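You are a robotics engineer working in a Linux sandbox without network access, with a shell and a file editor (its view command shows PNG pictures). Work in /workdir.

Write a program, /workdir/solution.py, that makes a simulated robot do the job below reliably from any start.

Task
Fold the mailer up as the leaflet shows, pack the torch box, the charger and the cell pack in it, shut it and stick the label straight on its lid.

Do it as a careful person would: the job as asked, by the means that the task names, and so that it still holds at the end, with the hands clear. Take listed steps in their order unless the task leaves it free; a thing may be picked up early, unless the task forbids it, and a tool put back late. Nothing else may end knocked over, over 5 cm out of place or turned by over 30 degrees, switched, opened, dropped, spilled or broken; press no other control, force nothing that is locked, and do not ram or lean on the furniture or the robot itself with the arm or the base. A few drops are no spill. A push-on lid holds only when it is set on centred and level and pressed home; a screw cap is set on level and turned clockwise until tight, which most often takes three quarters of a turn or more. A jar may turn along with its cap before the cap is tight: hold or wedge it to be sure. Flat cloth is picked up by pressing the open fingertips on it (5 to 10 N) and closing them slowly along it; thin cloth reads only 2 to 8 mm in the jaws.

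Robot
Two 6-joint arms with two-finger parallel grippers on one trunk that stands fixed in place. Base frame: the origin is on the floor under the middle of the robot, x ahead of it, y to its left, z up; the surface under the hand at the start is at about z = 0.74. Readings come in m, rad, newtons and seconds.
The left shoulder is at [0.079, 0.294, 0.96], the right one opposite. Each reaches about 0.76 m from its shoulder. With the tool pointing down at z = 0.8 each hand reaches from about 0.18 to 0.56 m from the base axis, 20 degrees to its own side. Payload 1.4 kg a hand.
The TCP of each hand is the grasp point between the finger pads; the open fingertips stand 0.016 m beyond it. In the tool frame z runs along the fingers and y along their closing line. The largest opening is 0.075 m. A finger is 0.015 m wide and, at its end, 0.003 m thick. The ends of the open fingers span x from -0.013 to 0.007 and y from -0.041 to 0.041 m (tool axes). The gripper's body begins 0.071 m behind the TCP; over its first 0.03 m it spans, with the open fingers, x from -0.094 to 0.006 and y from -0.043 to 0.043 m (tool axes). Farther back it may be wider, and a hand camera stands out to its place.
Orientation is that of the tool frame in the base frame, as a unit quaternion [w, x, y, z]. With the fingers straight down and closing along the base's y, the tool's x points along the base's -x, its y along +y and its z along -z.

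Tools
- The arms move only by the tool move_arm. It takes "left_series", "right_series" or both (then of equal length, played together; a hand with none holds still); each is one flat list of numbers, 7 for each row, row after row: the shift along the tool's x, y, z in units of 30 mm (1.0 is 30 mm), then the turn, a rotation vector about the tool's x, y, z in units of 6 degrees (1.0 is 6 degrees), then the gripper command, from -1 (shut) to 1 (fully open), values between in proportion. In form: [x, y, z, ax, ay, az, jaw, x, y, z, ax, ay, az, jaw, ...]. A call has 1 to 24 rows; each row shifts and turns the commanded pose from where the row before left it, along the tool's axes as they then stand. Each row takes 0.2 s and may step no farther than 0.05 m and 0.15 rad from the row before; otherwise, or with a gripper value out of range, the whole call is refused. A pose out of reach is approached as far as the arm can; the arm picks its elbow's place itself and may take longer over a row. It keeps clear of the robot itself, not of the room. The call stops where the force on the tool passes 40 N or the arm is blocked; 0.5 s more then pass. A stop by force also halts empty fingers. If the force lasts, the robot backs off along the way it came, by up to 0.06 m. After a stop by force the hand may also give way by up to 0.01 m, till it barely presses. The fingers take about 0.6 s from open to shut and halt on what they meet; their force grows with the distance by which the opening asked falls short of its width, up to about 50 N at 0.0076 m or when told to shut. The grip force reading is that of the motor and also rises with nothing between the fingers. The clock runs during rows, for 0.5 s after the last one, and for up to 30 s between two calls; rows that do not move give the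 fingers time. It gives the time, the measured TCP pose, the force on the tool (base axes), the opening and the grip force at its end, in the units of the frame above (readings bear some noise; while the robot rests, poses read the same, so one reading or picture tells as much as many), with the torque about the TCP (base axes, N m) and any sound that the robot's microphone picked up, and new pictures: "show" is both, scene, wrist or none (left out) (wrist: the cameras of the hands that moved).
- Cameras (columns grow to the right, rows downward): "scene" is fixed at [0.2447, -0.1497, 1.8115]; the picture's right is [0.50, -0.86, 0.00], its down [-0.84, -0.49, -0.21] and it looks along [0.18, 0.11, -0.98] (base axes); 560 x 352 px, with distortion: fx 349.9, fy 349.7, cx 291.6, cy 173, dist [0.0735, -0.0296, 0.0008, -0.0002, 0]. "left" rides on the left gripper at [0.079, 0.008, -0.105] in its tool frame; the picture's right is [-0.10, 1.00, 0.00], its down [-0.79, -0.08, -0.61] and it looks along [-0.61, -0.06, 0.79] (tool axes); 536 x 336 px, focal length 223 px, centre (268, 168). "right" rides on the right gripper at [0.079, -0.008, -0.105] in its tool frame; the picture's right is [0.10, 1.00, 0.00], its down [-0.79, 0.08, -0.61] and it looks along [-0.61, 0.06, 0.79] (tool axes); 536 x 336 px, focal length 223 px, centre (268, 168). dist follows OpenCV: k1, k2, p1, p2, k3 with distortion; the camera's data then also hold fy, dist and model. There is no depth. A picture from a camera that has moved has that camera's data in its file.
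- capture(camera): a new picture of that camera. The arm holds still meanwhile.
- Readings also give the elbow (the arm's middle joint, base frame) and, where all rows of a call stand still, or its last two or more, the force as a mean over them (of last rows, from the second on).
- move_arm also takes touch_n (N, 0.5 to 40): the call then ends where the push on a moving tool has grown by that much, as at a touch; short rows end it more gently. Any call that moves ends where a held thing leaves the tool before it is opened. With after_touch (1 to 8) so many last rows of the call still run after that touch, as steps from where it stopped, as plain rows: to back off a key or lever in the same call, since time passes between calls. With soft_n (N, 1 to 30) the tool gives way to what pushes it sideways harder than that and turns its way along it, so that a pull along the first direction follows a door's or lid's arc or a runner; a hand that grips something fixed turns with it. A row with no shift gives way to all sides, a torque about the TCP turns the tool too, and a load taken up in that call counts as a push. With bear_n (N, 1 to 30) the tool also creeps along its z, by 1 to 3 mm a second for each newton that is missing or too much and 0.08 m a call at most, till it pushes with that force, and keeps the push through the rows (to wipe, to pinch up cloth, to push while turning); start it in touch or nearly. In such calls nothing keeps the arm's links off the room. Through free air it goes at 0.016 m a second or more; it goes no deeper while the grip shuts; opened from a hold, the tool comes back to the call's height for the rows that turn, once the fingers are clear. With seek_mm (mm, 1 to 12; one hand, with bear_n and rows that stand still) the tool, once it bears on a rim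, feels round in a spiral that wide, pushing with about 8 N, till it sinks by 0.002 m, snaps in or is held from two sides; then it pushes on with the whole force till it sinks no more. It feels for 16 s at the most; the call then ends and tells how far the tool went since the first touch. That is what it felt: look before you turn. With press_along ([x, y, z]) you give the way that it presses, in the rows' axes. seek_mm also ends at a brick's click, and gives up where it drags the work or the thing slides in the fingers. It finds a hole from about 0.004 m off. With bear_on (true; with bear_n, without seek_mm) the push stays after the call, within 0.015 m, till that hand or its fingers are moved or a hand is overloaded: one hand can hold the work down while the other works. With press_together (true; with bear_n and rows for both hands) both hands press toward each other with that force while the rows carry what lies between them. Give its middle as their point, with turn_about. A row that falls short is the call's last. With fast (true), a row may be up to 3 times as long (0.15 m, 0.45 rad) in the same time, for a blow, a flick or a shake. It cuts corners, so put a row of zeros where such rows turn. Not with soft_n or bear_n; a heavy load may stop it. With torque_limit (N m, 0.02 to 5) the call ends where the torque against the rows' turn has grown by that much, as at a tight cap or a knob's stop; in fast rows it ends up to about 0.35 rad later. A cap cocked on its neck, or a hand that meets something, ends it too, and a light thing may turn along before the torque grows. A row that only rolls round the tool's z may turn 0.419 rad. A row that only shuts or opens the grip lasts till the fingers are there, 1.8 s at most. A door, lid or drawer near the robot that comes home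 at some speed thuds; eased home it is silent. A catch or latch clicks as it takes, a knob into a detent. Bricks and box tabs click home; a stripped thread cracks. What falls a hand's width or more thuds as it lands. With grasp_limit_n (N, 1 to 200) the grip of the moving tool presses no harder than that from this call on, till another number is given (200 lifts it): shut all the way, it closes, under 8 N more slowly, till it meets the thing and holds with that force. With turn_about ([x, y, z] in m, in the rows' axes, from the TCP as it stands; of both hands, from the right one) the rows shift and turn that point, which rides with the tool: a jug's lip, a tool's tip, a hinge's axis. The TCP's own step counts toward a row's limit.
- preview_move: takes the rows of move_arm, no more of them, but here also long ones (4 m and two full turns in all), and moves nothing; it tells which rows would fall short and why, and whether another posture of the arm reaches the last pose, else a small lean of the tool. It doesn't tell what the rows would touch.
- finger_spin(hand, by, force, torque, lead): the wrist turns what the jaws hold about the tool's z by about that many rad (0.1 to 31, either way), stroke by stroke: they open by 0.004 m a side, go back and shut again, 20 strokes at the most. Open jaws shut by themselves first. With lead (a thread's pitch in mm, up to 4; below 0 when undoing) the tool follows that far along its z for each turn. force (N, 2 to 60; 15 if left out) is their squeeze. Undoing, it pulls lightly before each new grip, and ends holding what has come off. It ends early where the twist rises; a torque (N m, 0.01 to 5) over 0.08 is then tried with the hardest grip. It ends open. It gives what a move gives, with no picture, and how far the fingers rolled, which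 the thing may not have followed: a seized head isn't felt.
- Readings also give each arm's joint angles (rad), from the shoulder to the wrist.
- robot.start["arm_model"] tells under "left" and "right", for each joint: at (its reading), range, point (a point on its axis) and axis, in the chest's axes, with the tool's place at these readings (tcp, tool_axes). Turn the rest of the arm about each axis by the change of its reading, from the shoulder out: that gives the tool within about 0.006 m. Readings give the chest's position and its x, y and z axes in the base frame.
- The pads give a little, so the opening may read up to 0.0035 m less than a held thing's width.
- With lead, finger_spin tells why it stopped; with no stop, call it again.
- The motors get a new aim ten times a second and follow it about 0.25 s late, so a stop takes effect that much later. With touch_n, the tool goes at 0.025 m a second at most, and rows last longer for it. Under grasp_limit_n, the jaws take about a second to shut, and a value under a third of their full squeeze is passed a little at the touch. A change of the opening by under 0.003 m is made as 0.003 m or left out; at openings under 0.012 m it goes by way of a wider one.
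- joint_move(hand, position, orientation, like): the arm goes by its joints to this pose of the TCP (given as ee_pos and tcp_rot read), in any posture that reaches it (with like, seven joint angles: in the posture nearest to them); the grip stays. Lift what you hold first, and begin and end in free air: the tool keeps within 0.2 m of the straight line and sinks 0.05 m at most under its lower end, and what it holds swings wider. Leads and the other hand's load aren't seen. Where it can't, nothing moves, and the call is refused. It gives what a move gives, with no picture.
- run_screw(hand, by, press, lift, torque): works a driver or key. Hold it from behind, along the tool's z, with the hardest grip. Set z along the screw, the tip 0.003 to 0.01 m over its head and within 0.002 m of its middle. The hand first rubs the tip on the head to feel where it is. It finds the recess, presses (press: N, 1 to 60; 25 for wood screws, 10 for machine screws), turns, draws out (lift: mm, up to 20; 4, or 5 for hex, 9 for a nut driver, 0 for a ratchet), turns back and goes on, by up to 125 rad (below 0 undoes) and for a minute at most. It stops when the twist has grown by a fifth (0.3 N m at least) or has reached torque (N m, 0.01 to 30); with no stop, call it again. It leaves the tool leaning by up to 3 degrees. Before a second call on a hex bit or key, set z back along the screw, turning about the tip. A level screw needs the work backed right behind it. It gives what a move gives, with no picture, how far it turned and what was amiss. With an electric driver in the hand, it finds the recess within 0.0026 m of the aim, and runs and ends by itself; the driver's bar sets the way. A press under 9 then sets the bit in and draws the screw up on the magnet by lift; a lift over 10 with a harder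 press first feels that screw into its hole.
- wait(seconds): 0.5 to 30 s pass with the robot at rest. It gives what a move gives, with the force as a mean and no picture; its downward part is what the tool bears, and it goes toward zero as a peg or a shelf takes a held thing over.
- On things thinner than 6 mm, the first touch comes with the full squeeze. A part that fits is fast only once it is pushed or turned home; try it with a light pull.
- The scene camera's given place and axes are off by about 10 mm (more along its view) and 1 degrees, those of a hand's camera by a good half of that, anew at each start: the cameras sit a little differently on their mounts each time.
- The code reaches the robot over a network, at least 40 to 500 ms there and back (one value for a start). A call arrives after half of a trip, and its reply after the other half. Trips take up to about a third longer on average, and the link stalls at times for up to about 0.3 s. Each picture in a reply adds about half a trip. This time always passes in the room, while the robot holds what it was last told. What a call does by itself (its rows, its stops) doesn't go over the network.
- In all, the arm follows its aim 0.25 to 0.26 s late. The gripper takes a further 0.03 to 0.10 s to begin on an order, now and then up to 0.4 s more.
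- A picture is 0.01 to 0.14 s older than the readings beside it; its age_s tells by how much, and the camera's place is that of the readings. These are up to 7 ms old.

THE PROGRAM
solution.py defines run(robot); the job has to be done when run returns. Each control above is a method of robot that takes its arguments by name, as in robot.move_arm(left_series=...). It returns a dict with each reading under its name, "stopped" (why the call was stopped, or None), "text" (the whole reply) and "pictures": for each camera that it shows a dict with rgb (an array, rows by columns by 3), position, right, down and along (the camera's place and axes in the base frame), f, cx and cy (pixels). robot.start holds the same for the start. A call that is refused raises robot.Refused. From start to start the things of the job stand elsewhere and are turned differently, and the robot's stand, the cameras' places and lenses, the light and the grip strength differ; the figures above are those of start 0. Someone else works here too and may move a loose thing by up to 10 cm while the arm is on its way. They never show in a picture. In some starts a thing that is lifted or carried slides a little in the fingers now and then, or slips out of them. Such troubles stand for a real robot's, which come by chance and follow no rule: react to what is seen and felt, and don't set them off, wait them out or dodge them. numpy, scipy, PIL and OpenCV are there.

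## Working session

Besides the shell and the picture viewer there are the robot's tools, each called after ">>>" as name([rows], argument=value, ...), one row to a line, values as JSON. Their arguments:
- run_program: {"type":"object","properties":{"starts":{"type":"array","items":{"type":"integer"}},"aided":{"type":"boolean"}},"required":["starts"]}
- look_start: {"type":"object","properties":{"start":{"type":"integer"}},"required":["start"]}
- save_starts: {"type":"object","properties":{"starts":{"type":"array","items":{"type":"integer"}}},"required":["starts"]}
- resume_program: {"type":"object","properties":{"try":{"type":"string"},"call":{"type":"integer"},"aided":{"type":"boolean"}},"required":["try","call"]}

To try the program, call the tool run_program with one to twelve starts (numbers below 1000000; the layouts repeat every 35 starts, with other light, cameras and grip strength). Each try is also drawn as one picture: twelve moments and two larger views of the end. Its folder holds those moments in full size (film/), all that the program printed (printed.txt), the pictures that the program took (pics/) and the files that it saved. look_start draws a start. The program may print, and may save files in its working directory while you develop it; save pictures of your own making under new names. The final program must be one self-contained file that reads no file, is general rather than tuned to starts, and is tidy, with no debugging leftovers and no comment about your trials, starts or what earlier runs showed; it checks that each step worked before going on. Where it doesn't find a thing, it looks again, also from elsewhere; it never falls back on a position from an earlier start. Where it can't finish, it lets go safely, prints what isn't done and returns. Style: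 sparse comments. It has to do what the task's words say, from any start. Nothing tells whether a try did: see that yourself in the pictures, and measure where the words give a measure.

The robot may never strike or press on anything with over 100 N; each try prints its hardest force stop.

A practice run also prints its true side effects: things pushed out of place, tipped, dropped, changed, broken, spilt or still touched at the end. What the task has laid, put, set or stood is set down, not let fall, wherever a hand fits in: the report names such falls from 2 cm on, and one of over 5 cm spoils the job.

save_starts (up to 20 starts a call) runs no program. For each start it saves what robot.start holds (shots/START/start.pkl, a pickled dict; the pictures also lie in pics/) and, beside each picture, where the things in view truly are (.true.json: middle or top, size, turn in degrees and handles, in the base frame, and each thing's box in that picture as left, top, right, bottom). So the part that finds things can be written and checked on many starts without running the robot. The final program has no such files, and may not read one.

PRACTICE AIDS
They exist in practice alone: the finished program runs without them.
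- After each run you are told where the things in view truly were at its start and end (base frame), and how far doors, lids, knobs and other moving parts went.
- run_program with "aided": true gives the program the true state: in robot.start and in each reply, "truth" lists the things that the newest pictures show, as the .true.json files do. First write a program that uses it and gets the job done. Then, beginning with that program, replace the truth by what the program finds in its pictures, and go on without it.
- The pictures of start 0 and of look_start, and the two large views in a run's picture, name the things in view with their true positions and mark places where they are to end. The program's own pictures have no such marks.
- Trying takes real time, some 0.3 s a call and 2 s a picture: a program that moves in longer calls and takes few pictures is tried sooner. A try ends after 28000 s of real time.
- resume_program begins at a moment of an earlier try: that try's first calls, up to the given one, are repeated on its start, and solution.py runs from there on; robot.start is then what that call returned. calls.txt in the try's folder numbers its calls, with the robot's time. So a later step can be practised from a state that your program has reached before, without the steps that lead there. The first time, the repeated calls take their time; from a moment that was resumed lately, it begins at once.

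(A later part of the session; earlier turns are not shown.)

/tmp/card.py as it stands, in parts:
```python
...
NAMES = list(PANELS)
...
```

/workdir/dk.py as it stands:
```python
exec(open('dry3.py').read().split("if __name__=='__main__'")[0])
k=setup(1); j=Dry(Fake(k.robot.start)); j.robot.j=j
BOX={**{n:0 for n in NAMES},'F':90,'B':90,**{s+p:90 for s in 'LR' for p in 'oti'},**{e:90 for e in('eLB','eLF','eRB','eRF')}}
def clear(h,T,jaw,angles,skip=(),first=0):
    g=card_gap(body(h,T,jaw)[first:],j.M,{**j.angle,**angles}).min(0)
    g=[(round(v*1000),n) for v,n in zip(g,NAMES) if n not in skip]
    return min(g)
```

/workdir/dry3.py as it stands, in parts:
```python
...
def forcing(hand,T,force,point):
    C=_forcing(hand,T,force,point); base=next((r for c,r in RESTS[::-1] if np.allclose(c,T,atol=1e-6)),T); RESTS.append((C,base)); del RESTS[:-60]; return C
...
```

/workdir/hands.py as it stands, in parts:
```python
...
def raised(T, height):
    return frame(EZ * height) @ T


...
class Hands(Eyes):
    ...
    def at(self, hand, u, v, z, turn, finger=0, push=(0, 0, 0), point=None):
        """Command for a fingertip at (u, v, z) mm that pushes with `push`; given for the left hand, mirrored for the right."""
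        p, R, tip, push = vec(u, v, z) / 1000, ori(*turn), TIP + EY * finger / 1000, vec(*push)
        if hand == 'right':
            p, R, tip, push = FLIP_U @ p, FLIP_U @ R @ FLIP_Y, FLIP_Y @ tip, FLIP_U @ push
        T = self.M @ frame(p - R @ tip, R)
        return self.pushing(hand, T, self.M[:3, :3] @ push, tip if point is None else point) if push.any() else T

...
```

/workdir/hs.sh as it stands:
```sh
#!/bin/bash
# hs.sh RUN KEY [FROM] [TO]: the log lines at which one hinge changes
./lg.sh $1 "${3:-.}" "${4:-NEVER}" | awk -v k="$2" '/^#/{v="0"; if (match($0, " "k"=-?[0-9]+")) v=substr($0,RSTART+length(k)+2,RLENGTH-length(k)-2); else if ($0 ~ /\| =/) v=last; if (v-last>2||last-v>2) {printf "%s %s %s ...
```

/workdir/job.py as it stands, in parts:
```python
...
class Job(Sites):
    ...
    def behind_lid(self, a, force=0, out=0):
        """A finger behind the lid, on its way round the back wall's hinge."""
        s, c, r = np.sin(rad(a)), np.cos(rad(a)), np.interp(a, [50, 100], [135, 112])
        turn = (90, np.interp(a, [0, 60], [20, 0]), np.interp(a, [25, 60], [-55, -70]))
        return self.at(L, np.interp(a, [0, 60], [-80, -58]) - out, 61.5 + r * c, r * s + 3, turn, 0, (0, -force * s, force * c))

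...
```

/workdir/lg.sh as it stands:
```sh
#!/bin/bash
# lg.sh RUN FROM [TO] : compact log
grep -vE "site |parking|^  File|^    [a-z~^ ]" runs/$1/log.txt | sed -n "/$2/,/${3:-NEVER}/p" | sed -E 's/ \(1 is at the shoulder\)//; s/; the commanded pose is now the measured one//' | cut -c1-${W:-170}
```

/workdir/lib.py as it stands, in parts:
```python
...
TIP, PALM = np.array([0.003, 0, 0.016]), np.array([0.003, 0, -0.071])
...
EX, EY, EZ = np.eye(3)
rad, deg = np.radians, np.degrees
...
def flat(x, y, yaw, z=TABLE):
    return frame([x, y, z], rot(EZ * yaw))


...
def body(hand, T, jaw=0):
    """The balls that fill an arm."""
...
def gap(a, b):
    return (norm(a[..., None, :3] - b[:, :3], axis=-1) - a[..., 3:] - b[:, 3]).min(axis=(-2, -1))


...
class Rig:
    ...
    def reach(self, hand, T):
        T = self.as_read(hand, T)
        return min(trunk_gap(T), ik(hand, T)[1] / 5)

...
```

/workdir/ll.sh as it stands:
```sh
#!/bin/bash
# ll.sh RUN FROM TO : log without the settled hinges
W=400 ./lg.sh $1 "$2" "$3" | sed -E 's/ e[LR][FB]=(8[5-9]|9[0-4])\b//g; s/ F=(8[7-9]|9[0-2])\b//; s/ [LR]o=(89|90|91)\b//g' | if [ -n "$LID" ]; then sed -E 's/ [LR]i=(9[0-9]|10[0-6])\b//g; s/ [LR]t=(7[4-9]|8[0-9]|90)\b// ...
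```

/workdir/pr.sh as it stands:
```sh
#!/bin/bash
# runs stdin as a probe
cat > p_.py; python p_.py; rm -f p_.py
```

```bash
cd /workdir && for s in 12 8; do echo "--- $s"; C=135 ./ll.sh 104_start$s "== upright" "locked" | head -24; done; echo; C=135 ./ll.sh 104_start4 "== upright" "locked" | head -16
```

```text
--- 12
== upright #256 t=381 real=778 cpu=37
#259 tilted l tip -262 17 13 F 0 -1 1 w0.0 | Ro=6 B=89 floor=6 (421 11 -96)
#260 in l tip -205 16 10 F -3 -0 1 w0.0 | Ro=6 B=89 floor=7 (421 12 -96)
   look #264 q0.59/129 dM 4 -2 0.8 Li+5 Lt+6 eLF-4
   OVERRIDE M
#264 up l tip -157 24 62 F 0 -1 1 w69.7 | Li=2 Lt=3 Lo=64 wL=15 floor=3 (423 11 -97)
#265 62 70 0 l tip -138 28 64 F -6 0 0 w69.5 | Li=-8 Lt=-6 Lo=76 wL=15 floor=3 (425 9 -98)
#266 62 70 0 l tip -114 35 65 F -12 1 -1 w69.3 | Li=-15 Lt=-12 Lo=85 Ro=3 wL=30 floor=4 (429 6 -101)
#267 45 62 0 l tip -108 36 59 F -13 2 3 w62.7 | Li=-10 Lt=-2 Ro=2 wL=70 floor=3 (429 5 -101)
#268 25 55 -0.07317 l tip -103 43 63 F -15 -2 12 w53.7 | Li=2 Lt=12 eLF=99 eLB=99 wL=121 floor=2 (433 2 -103)
#269 25 55 3.053 l tip -103 43 62 F -14 -1 12 w53.9 | Li=2 Lt=12 eLF=102 eLB=102 wL=124 floor=2 (433 1 -103)
#270 25 55 6 l tip -102 41 59 F -14 2 14 w53.9 | Li=2 Lt=12 eLF=103 eLB=104 wL=124 floor=2 (433 1 -103)
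#271 10 48 8.507 l tip -96 43 56 F -13 -10 27 w47.3 | Lt=32 eLF=111 eRF=84 eLB=104 wL=148 (433 -1 -104)
#272 10 48 9 l tip -96 43 55 F -13 -7 25 w47.3 | Lt=33 eLF=111 eRF=84 eLB=104 wL=149 (433 -1 -104)
#273 10 48 9 l tip -96 43 55 F -14 -7 25 w47.3 | Lt=33 eLF=111 eRF=84 eLB=104 wL=149 (433 -1 -104)
#274 0 38 9 l tip -88 52 58 F -8 -6 26 w36.5 | Li=-4 Lt=46 eLF=111 eRF=84 eLB=101 wL=156 (435 -2 -105)
#275 0 38 9 l tip -88 52 58 F -10 -7 27 w36.5 | = (435 -2 -105)
#276 0 38 9 l tip -88 52 58 F -9 -8 26 w36.5 | Li=-4 Lt=46 eLF=111 eRF=84 eLB=101 wL=155 (435 -2 -105)
#277 0 27 9 l tip -85 53 57 F -6 -8 25 w26.4 | Li=-4 Lt=45 eLF=108 eRF=84 eLB=100 wL=155 (435 -2 -105)
#278 0 27 9 l tip -85 54 58 F -6 -6 24 w26.4 | = (435 -2 -105)
#279 0 27 9 l tip -85 54 58 F -6 -6 24 w26.4 | = (435 -2 -105)
#281 pinch 25 l tip -98 60 66 F -4 -2 8 w0.0 | Li=6 Lt=38 eLF=95 eRF=84 wL=155 (435 -2 -105)
#282 palm 8 l tip -97 65 62 F -3 -1 13 w0.0 | Li=6 Lt=39 eLF=95 eRF=84 wL=156 (435 -2 -105)
   ! #283 stopped in row 10 (left hand): the arm was blocked
--- 8
== upright #193 t=330 real=667 cpu=29
#196 tilted l tip -262 17 13 F 1 -2 1 w0.0 | Ro=6 B=86 floor=7 (419 27 -94)
#197 in l tip -206 16 11 F -1 1 -1 w0.0 | = (419 27 -94)
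   look #201 q0.84/182 dM 2 1 -0.0 eRB+5
#201 up l tip -163 25 63 F 0 -2 2 w69.8 | Li=5 Lt=5 Lo=61 B=86 wL=14 (421 26 -95)
#202 62 70 0 l tip -140 33 69 F -9 1 0 w69.4 | Li=-8 Lt=-6 Lo=77 Ro=2 B=85 wL=17 floor=2 (425 23 -97)
#203 62 70 0 l tip -82 21 74 F -4 1 -2 w69.8 | Li=13 Lt=30 Ro=2 B=85 wL=14 floor=2 (421 26 -96)
#204 45 62 0 l tip -77 20 61 F -3 1 2 w62.3 | Li=13 Lt=59 B=85 wL=14 (421 26 -95)
#205 25 55 0.1793 l tip -73 16 42 F -3 1 1 w55.2 | Li=14 Lt=94 B=85 wL=14 (420 26 -95)
#206 10 48 -0.8327 l tip -74 14 24 F -2 0 4 w47.1 | Li=41 Lt=94 B=85 (420 26 -95)
#207 0 38 -2.46 l tip -79 13 13 F -3 -2 6 w38.4 | Li=58 Lt=93 B=85 (419 26 -95)
   ! #208 stopped in row 2 (left hand): the held thing left the tool
#209 0 27 -4 l tip -85 16 14 F -1 1 2 w26.7 | Li=70 Lt=92 B=85 (421 26 -95)
#211 pinch 25 l tip -89 15 15 F 2 -1 5 w21.7 | Li=81 Lt=85 B=85 (421 26 -95)
#212 pinch 35 l tip -90 16 16 F -0 -1 8 w17.4 | Li=94 Lt=77 B=85 (421 25 -95)
#213 pinch 48 l tip -92 15 17 F -2 -3 5 w8.7 | Li=112 Lt=68 B=85 (422 25 -95)
   ! #214 heard: click, click
#214 palm 8 l tip -94 16 15 F -1 -3 15 w9.3 | Li=99 Lt=82 B=85 (422 25 -96)
   look #218 q0.73/133 dM 1 2 -0.3 Lo+6 eRB+5
#218 locked 2 | Li=98 Lt=82 B=85 wL=14 (421 26 -95)

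== upright #343 t=596 real=1173 cpu=49
#346 tilted l tip -262 14 12 F -0 0 1 w0.0 | Ro=6 B=92 wR=14 floor=6 (417 93 -101)
#347 in l tip -206 13 8 F -3 1 -2 w0.0 | Ro=6 B=92 wR=14 floor=6 (417 93 -101)
   look #351 q0.78/151 dM 1 -2 0.9 eLB-5
#351 up l tip -163 25 62 F 2 -1 2 w70.2 | Li=4 Lt=5 Lo=62 wL=14 (418 94 -101)
#352 62 70 0 l tip -142 26 63 F -8 1 -0 w70.1 | Li=-9 Lt=-7 Lo=77 Ro=2 wL=14 floor=2 (419 93 -102)
#353 62 70 0 l tip -120 34 65 F -14 1 -1 w69.8 | Li=-15 Lt=-12 Lo=86 Ro=3 wL=34 floor=3 (423 88 -104)
#354 45 62 0 l tip -110 34 61 F -10 -1 5 w61.3 | Li=-3 Lt=8 wL=90 (423 87 -104)
#355 25 55 0.5085 l tip -109 39 62 F -15 -3 11 w55.4 | Lt=14 wL=134 (424 85 -105)
#356 25 55 3.596 l tip -109 37 59 F -14 -5 13 w55.7 | Lt=14 eLF=96 eLB=97 wL=136 (424 85 -105)
#357 25 55 6.142 l tip -110 37 56 F -13 -0 13 w55.7 | Lt=15 eLF=98 eLB=98 wL=138 (424 85 -105)
#358 10 48 8.109 l tip -101 42 55 F -13 -10 27 w48.3 | Li=-6 Lt=39 eLF=104 eLB=104 wL=163 (427 82 -107)
#359 10 48 9 l tip -101 40 54 F -11 -8 26 w48.5 | = (427 82 -107)
#360 10 48 9 l tip -101 40 54 F -12 -7 25 w48.5 | = (427 82 -107)
#361 0 38 9 l tip -93 48 56 F -9 -11 30 w37.1 | Li=-9 Lt=51 eLF=104 eLB=104 wL=169 (431 80 -108)
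#362 0 38 9 l tip -93 48 56 F -8 -11 30 w37.1 | Li=-9 Lt=55 eLF=104 eLB=104 wL=171 (431 80 -108)
```

```bash
cd /workdir && cat tp.py; C=150 ./ll.sh 104_start9 "== ears" "upright" | head -30; C=150 ./ll.sh 104_start31 "raised" "back " | head -14
```

```text
# planner on the 35 layouts with true places
exec(open('dev.py').read())
for f in ('world.py','eyes.py','hands.py','sites.py'): exec(compile(open(f).read(),f,'exec'))
LAY=pickle.load(open('layouts.pkl','rb'))
class F:
    def __init__(s,st): s.start=st
def fmt(P): return '(%.0f %.0f %.0f)'%(*P[:2,3]*1000,deg(heading(P)))
def say(j,*a,**k):
    if a[0]=='site' and (a[4]<.015 or a[5]>.003): print(a[1],fmt(a[2]),'%.0f/%.0f'%(a[4]*1000,a[5]*1000),end=' ')
Rig.say=say
def setup(i):
    j=Sites(F(pickle.load(open(f'shots/{i}/start.pkl','rb')))); P,T=LAY[i]
    j.foot=round((apply(P,[0,-.08,0])[0])/.05)*.05; j.things['leaflet']=flat(j.foot+.2,0,0)
    g=lambda n: flat(*T[n]['centre'][:2],rad(T[n]['yaw']))
    j.M=g('mailer'); j.angle={n:0 for n in NAMES}
    for n in ITEMS: j.things[n]=g(n)
    j.things['feeder']=g('label')@frame(EY*LABEL_OFFSET); j.wall=min(-.5,min(j.things[n][1,3] for n in ITEMS+('feeder',))-.11); j.level=TABLE+.005
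    j.bare=(PLAN[...,1]<max(.45,max(j.things[n][1,3] for n in ITEMS)+.06,j.things['feeder'][1,3]+.8))
    return j
if __name__=='__main__':
  for i in map(int,sys.argv[1:]):
    j=setup(i); t=time.process_time(); print(i,j.foot,end=' ')
    out=[]
    def park(name,keep):
        Q=j.parking(name,keep)
        if Q is None: out.append('stay'); return
        P=j.things[name]; m=max(j.best_grasp(name,[P,e],grasps((20,35,5,-10,50),(0,10,-10),(90,-90,0,180)[:4 if name[1]=='e' else 2]))[0] for e in (Q,Q@flat(0,0,np.pi,0)))
        mm=min([*block_gap(keep,Q,SIZE[name])]); out.append('%s %s>%s m%.0f g%.0f'%(name[:2],fmt(P),fmt(Q),mm*1000,m*1000) if min(m,mm)<.012 else 'move'); j.things[name]=Q
    j.park=park; j.plan()
    w=j.strokes(j.sites['flat']); c=card_balls(np.eye(4),{})
    print(*out,*[fmt(M)+'%.0f'%(1000*j.crowding(placed(M,c))) for M in w[:-1] if j.crowding(placed(M,c))>0])
== ears #198 t=315 real=629 cpu=30
   look #204 q0.85/346 dM 1 0 -0.3 eRB-4
#204 carried (407 88 -105) l tip -63 -61 34 F 0 -2 0 w2.6 | B=31 wL=14 (409 96 -104)
   ! #205 right hand : row 13 (row 13: joint 4 at its end; short by 0.012 m and 0.017 rad)
   ! #206 right hand : row 2 (row 2: joint 4 at its end; short by 0.023 m and 0.035 rad)
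#206 ROUTE r 0.004311 tip 201 90 144 F 0 -1 -1 w36.0 | B=31 (409 96 -104)
   ! #207 right hand : row 7 (row 7: joint 4 at its end; short by 0.008 m and 0.017 rad)
   ! #208 right hand : row 4 (row 4: joint 4 at its end; short by 0.008 m and 0.017 rad)
#208 ROUTE r 0.004823 tip 147 51 128 F 5 -5 -2 w36.0 | = (409 96 -104)
   ! #209 right hand : row 8 (row 8: joint 4 at its end; short by 0.011 m and 0.017 rad)
   ! #210 right hand : row 2 (row 2: joint 4 at its end; short by 0.012 m and 0.017 rad)
Traceback (most recent call last):
<run_path>.Stuck: the right arm cannot get through

#202 raised | B=18 eLB=10 (338 136 -89)
   look #209 q0.79/283 dM -1 -1 -0.2
   ! #212 right hand : row 1 (row 1: the arm would meet the robot's body; short by 0.009 m and 0.035 rad)
#212 pin r tip 51 -41 3 F 2 -0 3 w0.0 | = (338 136 -89)
#213 in l tip -83 199 3 F 0 -2 1 w0.0 | B=19 eLB=10 (336 125 -94)
#214 135 l tip -61 -28 70 F -1 -0 0 w0.0 | B=47 lid=2 eLB=11 wL=9 (246 80 -39)
   look #219 q0.07/16 dM 22 102 -48.3 B+47 lid+8 eLB-6
   OVERRIDE B M
#219 back | B=32 eLB=11 wL=9 (248 77 -41)
```

```bash
cd /workdir && grep -n "stopped" runs/104_start*/log.txt | grep -v "held thing" | sed -E 's/runs.104_//; s/log.txt:[0-9]+: +!//; s/; the commanded pose.*//' | cut -c1-130 | head -30; W=170 ./lg.sh 104_start4 "#29[6-9]" "#31[2-9]" | head -14
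```

```text
start1/ #416 left hand : row 1 (row 1: the arm would meet the other arm; short by 0.003 m and 0.052 rad) / right hand : row 1 (row
start10/ #279 stopped in row 1 (left hand): the arm was blocked
start10/ #280 stopped in row 15 (left hand): the arm was blocked
start10/ #283 stopped in row 10 (left hand): the arm was blocked
start10/ #285 stopped in row 19 (left hand): the arm was blocked
start10/ #289 stopped in row 10 (left hand): the arm was blocked
start10/ #291 stopped in row 16 (left hand): the arm was blocked
start10/ #296 stopped in row 9 (left hand): the arm was blocked
start10/ #303 stopped in row 8 (left hand): the arm was blocked
start10/ #337 stopped in row 9 (left hand): the arm was blocked
start10/ #339 stopped in row 18 (left hand): the arm was blocked
start10/ #343 stopped in row 10 (left hand): the arm was blocked
start10/ #345 stopped in row 18 (left hand): the arm was blocked
start10/ #349 stopped in row 10 (left hand): the arm was blocked
start10/ #351 stopped in row 18 (left hand): the arm was blocked
start10/ #355 stopped in row 10 (left hand): the arm was blocked
start10/ #357 stopped in row 18 (left hand): the arm was blocked
start10/ #361 stopped in row 10 (left hand): the arm was blocked
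start10/ #363 stopped in row 18 (left hand): the arm was blocked
start12/ #283 stopped in row 10 (left hand): the arm was blocked
start12/ #285 stopped in row 18 (left hand): the arm was blocked
start12/ #289 stopped in row 10 (left hand): the arm was blocked
start12/ #291 stopped in row 17 (left hand): the arm was blocked
start12/ #296 stopped in row 9 (left hand): the arm was blocked
start12/ #298 stopped in row 16 (left hand): the arm was blocked
start12/ #304 stopped in row 8 (left hand): the arm was blocked
start12/ #311 stopped in row 8 (left hand): the arm was blocked
start12/ #338 stopped in row 8 (left hand): the arm was blocked
start12/ #340 stopped in row 18 (left hand): the arm was blocked
start12/ #344 stopped in row 10 (left hand): the arm was blocked
```

```bash
cd /workdir && grep -n "stopped in" runs/104_start*/log.txt | grep -vE "held thing|blocked" | sed -E 's/runs.104_//; s/log.txt:[0-9]+: +!//; s/; the commanded pose.*//' | cut -c1-110 | head; W=170 ./lg.sh 104_start4 "== front" "== ears" | grep -A12 "carried" | head -16;  for s in 1 7 8 9 11 12 10 2 17; do echo -n "$s: "; ./hs.sh 104_start$s B "== front" "== ears"; done
```

```text
start1/ #416 left hand : row 1 (row 1: the arm would meet the other arm; short by 0.003 m and 0.052 rad) / rig
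start17/ #247 stopped in row 16 (left hand): the force on the tool passed its limit at 56 N (the readings are 
start2/ #280 stopped in row 3 (left hand): the force on the tool passed its limit at 44 N (the readings are fr
start2/ #281 stopped in row 16 (left hand): the force on the tool passed its limit at 42 N (the readings are f
start2/ #282 stopped in row 15 (left hand): the force on the tool passed its limit at 40 N (the readings are f
start2/ #283 stopped in row 15 (left hand): the force on the tool passed its limit at 42 N (the readings are f
start2/ #284 stopped in row 14 (left hand): the force on the tool passed its limit at 40 N (the readings are f
start2/ #289 stopped in row 7 (left hand): the force on the tool passed its limit at 41 N (the readings are fr
start2/ #291 stopped in row 5 (left hand): the force on the tool passed its limit at 49 N (the readings are fr
start4/ #145 right hand : row 1 (row 1: the arm is stretched; short by 0.008 m and 0.0 rad) / stopped in row 2
#303 carried (370 211 -86) l tip -67 -62 36 F -0 -3 1 w2.6 | F=89 B=52 eLF=90 eLB=87 wL=14 (386 209 -86)
#306 behind r tip 155 100 27 F 10 -20 8 w0.0 | Ro=-2 F=89 eLF=90 eLB=87 (386 210 -86)
   ! #307 stopped in row 1 (right hand): the force on the tool passed its limit at 40 N (the readings are from after the stop)
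#307 B r tip 159 78 6 F -1 3 -1 w0.0 | = (386 210 -86)
   look #310 q0.25/70 dM 2 -2 1.1 F-5 eRB+92 wR-35
   OVERRIDE eRB wR M
#310 off | F=91 eLF=90 eLB=87 wR=35 (379 217 -87)
#313 behind r tip 138 85 8 F 2 -9 2 w0.0 | Lo=2 F=89 eLF=90 eLB=87 wR=17 floor=2 (383 216 -85)
#314 B r tip 57 75 18 F 3 -2 3 w0.0 | F=88 B=49 eLF=90 eLB=87 eRB=172 wR=17 (387 219 -84)
   look #317 q0.76/184 dM 3 -2 1.1
#317 off | F=88 eLF=90 eLB=87 eRB=91 (387 219 -85)
#321 F r tip 63 -57 36 F -1 5 -1 w0.0 | F=88 eLF=90 eRF=171 eLB=87 eRB=91 (384 216 -86)
   look #324 q0.84/199 dM 1 -2 1.0
1: [front] #142 B l:54; #145 off |:0; #149 F l:54; #152 off |:0; #164 carried (390:55; #171 off |:0; [ears] 
7: [front] #144 B l:34; #147 off |:0; #167 B r:29; #170 off |:0; [ears] 
8: [front] #139 B l:33; #142 off |:0; #160 carried (390:46; #163 behind r:0; #164 B r:36; #167 off |:0; [ears] 
9: [front] #161 behind l:55; #162 B l:15; #165 off |:0; #169 F l:32; #187 behind r:0; #188 B r:26; #191 off |:0; [ears] 
11: [front] #209 B l:38; #212 off |:0; #216 F l:47; #219 off |:0; #231 carried (371:48; #234 B r:25; #237 off |:0; [ears] 
12: [front] #200 B l:49; #203 off |:0; #207 F l:50; #210 off |:0; #226 B r:31; #229 off |:0; [ears] 
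10: [front] #201 behind l:56; #202 B l:31; #205 off |:0; #224 carried (363:46; #227 B r:28; #230 off |:0; [ears] 
2: [front] #206 B l:30; #209 off |:0; #213 F l:46; #220 taken l:0; #228 carried (366:46; #231 behind r:0; #232 B r:36; #235 off |:0; [ears] 
17: [front] #169 B l:29; #172 off |:0; #176 F l:45; #179 off |:0; #191 carried (389:46; #196 B r:28; #199 off |:0; [ears] 
```

```bash
cd /workdir && for s in 1 7 8 9 11 12 10 2 17 4; do echo -n "$s: "; grep -E "^#[0-9]+ (62 70|45 62|25 55|10 48|0 38|0 27|locked)" runs/104_start$s/log.txt | awk '{if($2=="locked"){printf "L%s\n   ",$3; k=""} else {kk=$2 $3; if(kk!=k||$2==62) printf "%s,%s ", ($7<0?-$7:$7),$9; k=kk}}' | head -4; echo; done
```

```text
1: 140,66 117,67 109,56 103,59 96,57 87,58 83,58 L0
   118,68 85,75 79,62 75,39 77,22 82,12 88,12 L2
   122,66 80,80 73,62 69,43 73,17 78,12 83,14 L2
   
7: 140,67 117,73 105,68 104,64 101,57 70,34 86,6 L0
   121,66 83,73 76,60 72,46 76,17 82,13 87,13 L2
   
8: 140,69 82,74 77,61 73,42 74,24 79,13 85,14 L2
   120,67 82,76 75,60 72,42 73,21 78,14 82,15 L2
   
9: 
11: 121,64 85,70 78,59 73,46 74,28 81,17 85,17 L0
   118,69 83,68 77,51 73,38 74,23 81,16 85,17 L2
   123,66 83,79 75,61 72,42 74,18 79,15 83,16 L2
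   
12: 138,64 114,65 108,59 103,63 96,56 88,58 85,57 L0
   120,68 85,70 78,60 73,56 69,57 67,49 68,49 L0
   
10: 138,65 117,65 110,55 107,60 100,57 92,58 90,57 L0
   120,69 92,69 84,56 77,55 72,53 71,44 73,44 L0
   
2: 143,68 123,74 108,71 112,58 110,77 115,52 102,18 L0
   120,69 84,73 77,63 71,49 69,50 70,48 71,51 L0
   
17: 140,68 116,72 105,70 108,61 102,57 84,73 84,7 L0
   121,69 82,79 74,64 71,49 75,18 79,13 84,15 L2
   
4: 142,63 120,65 110,61 109,62 101,55 93,56 90,57 L0
   119,64 91,66 75,57 71,60 66,49 65,67 59,78 L0
   
```

```bash
cd /workdir && ./pr.sh <<'E'
exec(open('dk.py').read())
j.angle={n:0 for n in NAMES}
for x,y,yaw in ((.338,.136,-89),(.338,.03,-90),(.36,.03,-90)):
    j.M=flat(x,y,rad(yaw)); out=[]
    for u in (-50,-65):
     for v in (-42,-34,-26,-15):
      for back in (0,-25,25):
       for lean in (-7,8,22):
        for side in (36,30,24):
            T=j.at(R,u,v,3,(back,lean,side))
            r=min(j.reach(R,forcing(R,T,-EZ*20,TIP)),j.reach(R,T),j.reach(R,raised(T,.05)))
            c=min(clear(R,T,0,{'B':b},skip=('floor','F','Ro','Rt','Ri','eRF'))[0] for b in (120,135))
            g=gap(body(R,T),body(L,j.behind_lid(135,3.4)))
            out.append((min(r*3000,c+8),u,v,back,lean,side,round(r*1000),c,round(g*1000)))
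    print(x,y,[o for o in out if o[1:6]==(-50,-42,0,-7,36)])
    for o in sorted(out)[::-1][:6]: print('  ',o[1:])
E
```

```text
0.338 0.136 [(np.float64(-10.43353448885173), -50, -42, 0, -7, 36, -3, -10, 25)]
   (-50, -34, 0, -7, 36, 4, -18, 18)
   (-65, -42, 0, -7, 36, -3, -17, 32)
   (-50, -42, 0, -7, 36, -3, -10, 25)
   (-50, -42, 0, -7, 30, 5, -20, 18)
   (-50, -26, 0, -7, 36, 11, -22, 12)
   (-65, -26, 0, 22, 30, -3, -22, 83)
0.338 0.03 [(np.float64(-11.03184178412503), -50, -42, 0, -7, 36, -4, -14, 24)]
   (-50, -42, 0, -7, 36, -4, -14, 24)
   (-50, -34, 0, -7, 36, 3, -20, 17)
   (-65, -42, 0, -7, 36, -4, -21, 30)
   (-65, -26, -25, 22, 24, -4, -22, 95)
   (-50, -26, 0, 8, 36, -5, -24, 43)
   (-50, -26, 0, -7, 36, 10, -24, 11)
0.36 0.03 [(-8, -50, -42, 0, -7, 36, 16, -16, 24)]
   (-50, -42, 0, 8, 36, 0, -16, 54)
   (-50, -42, 0, -7, 36, 16, -16, 24)
   (-65, -34, 0, 22, 30, 2, -16, 85)
   (-65, -42, 0, 8, 36, -1, -17, 63)
   (-65, -15, -25, 22, 36, 0, -18, 106)
   (-65, -34, 25, 22, 36, -2, -18, 63)
```

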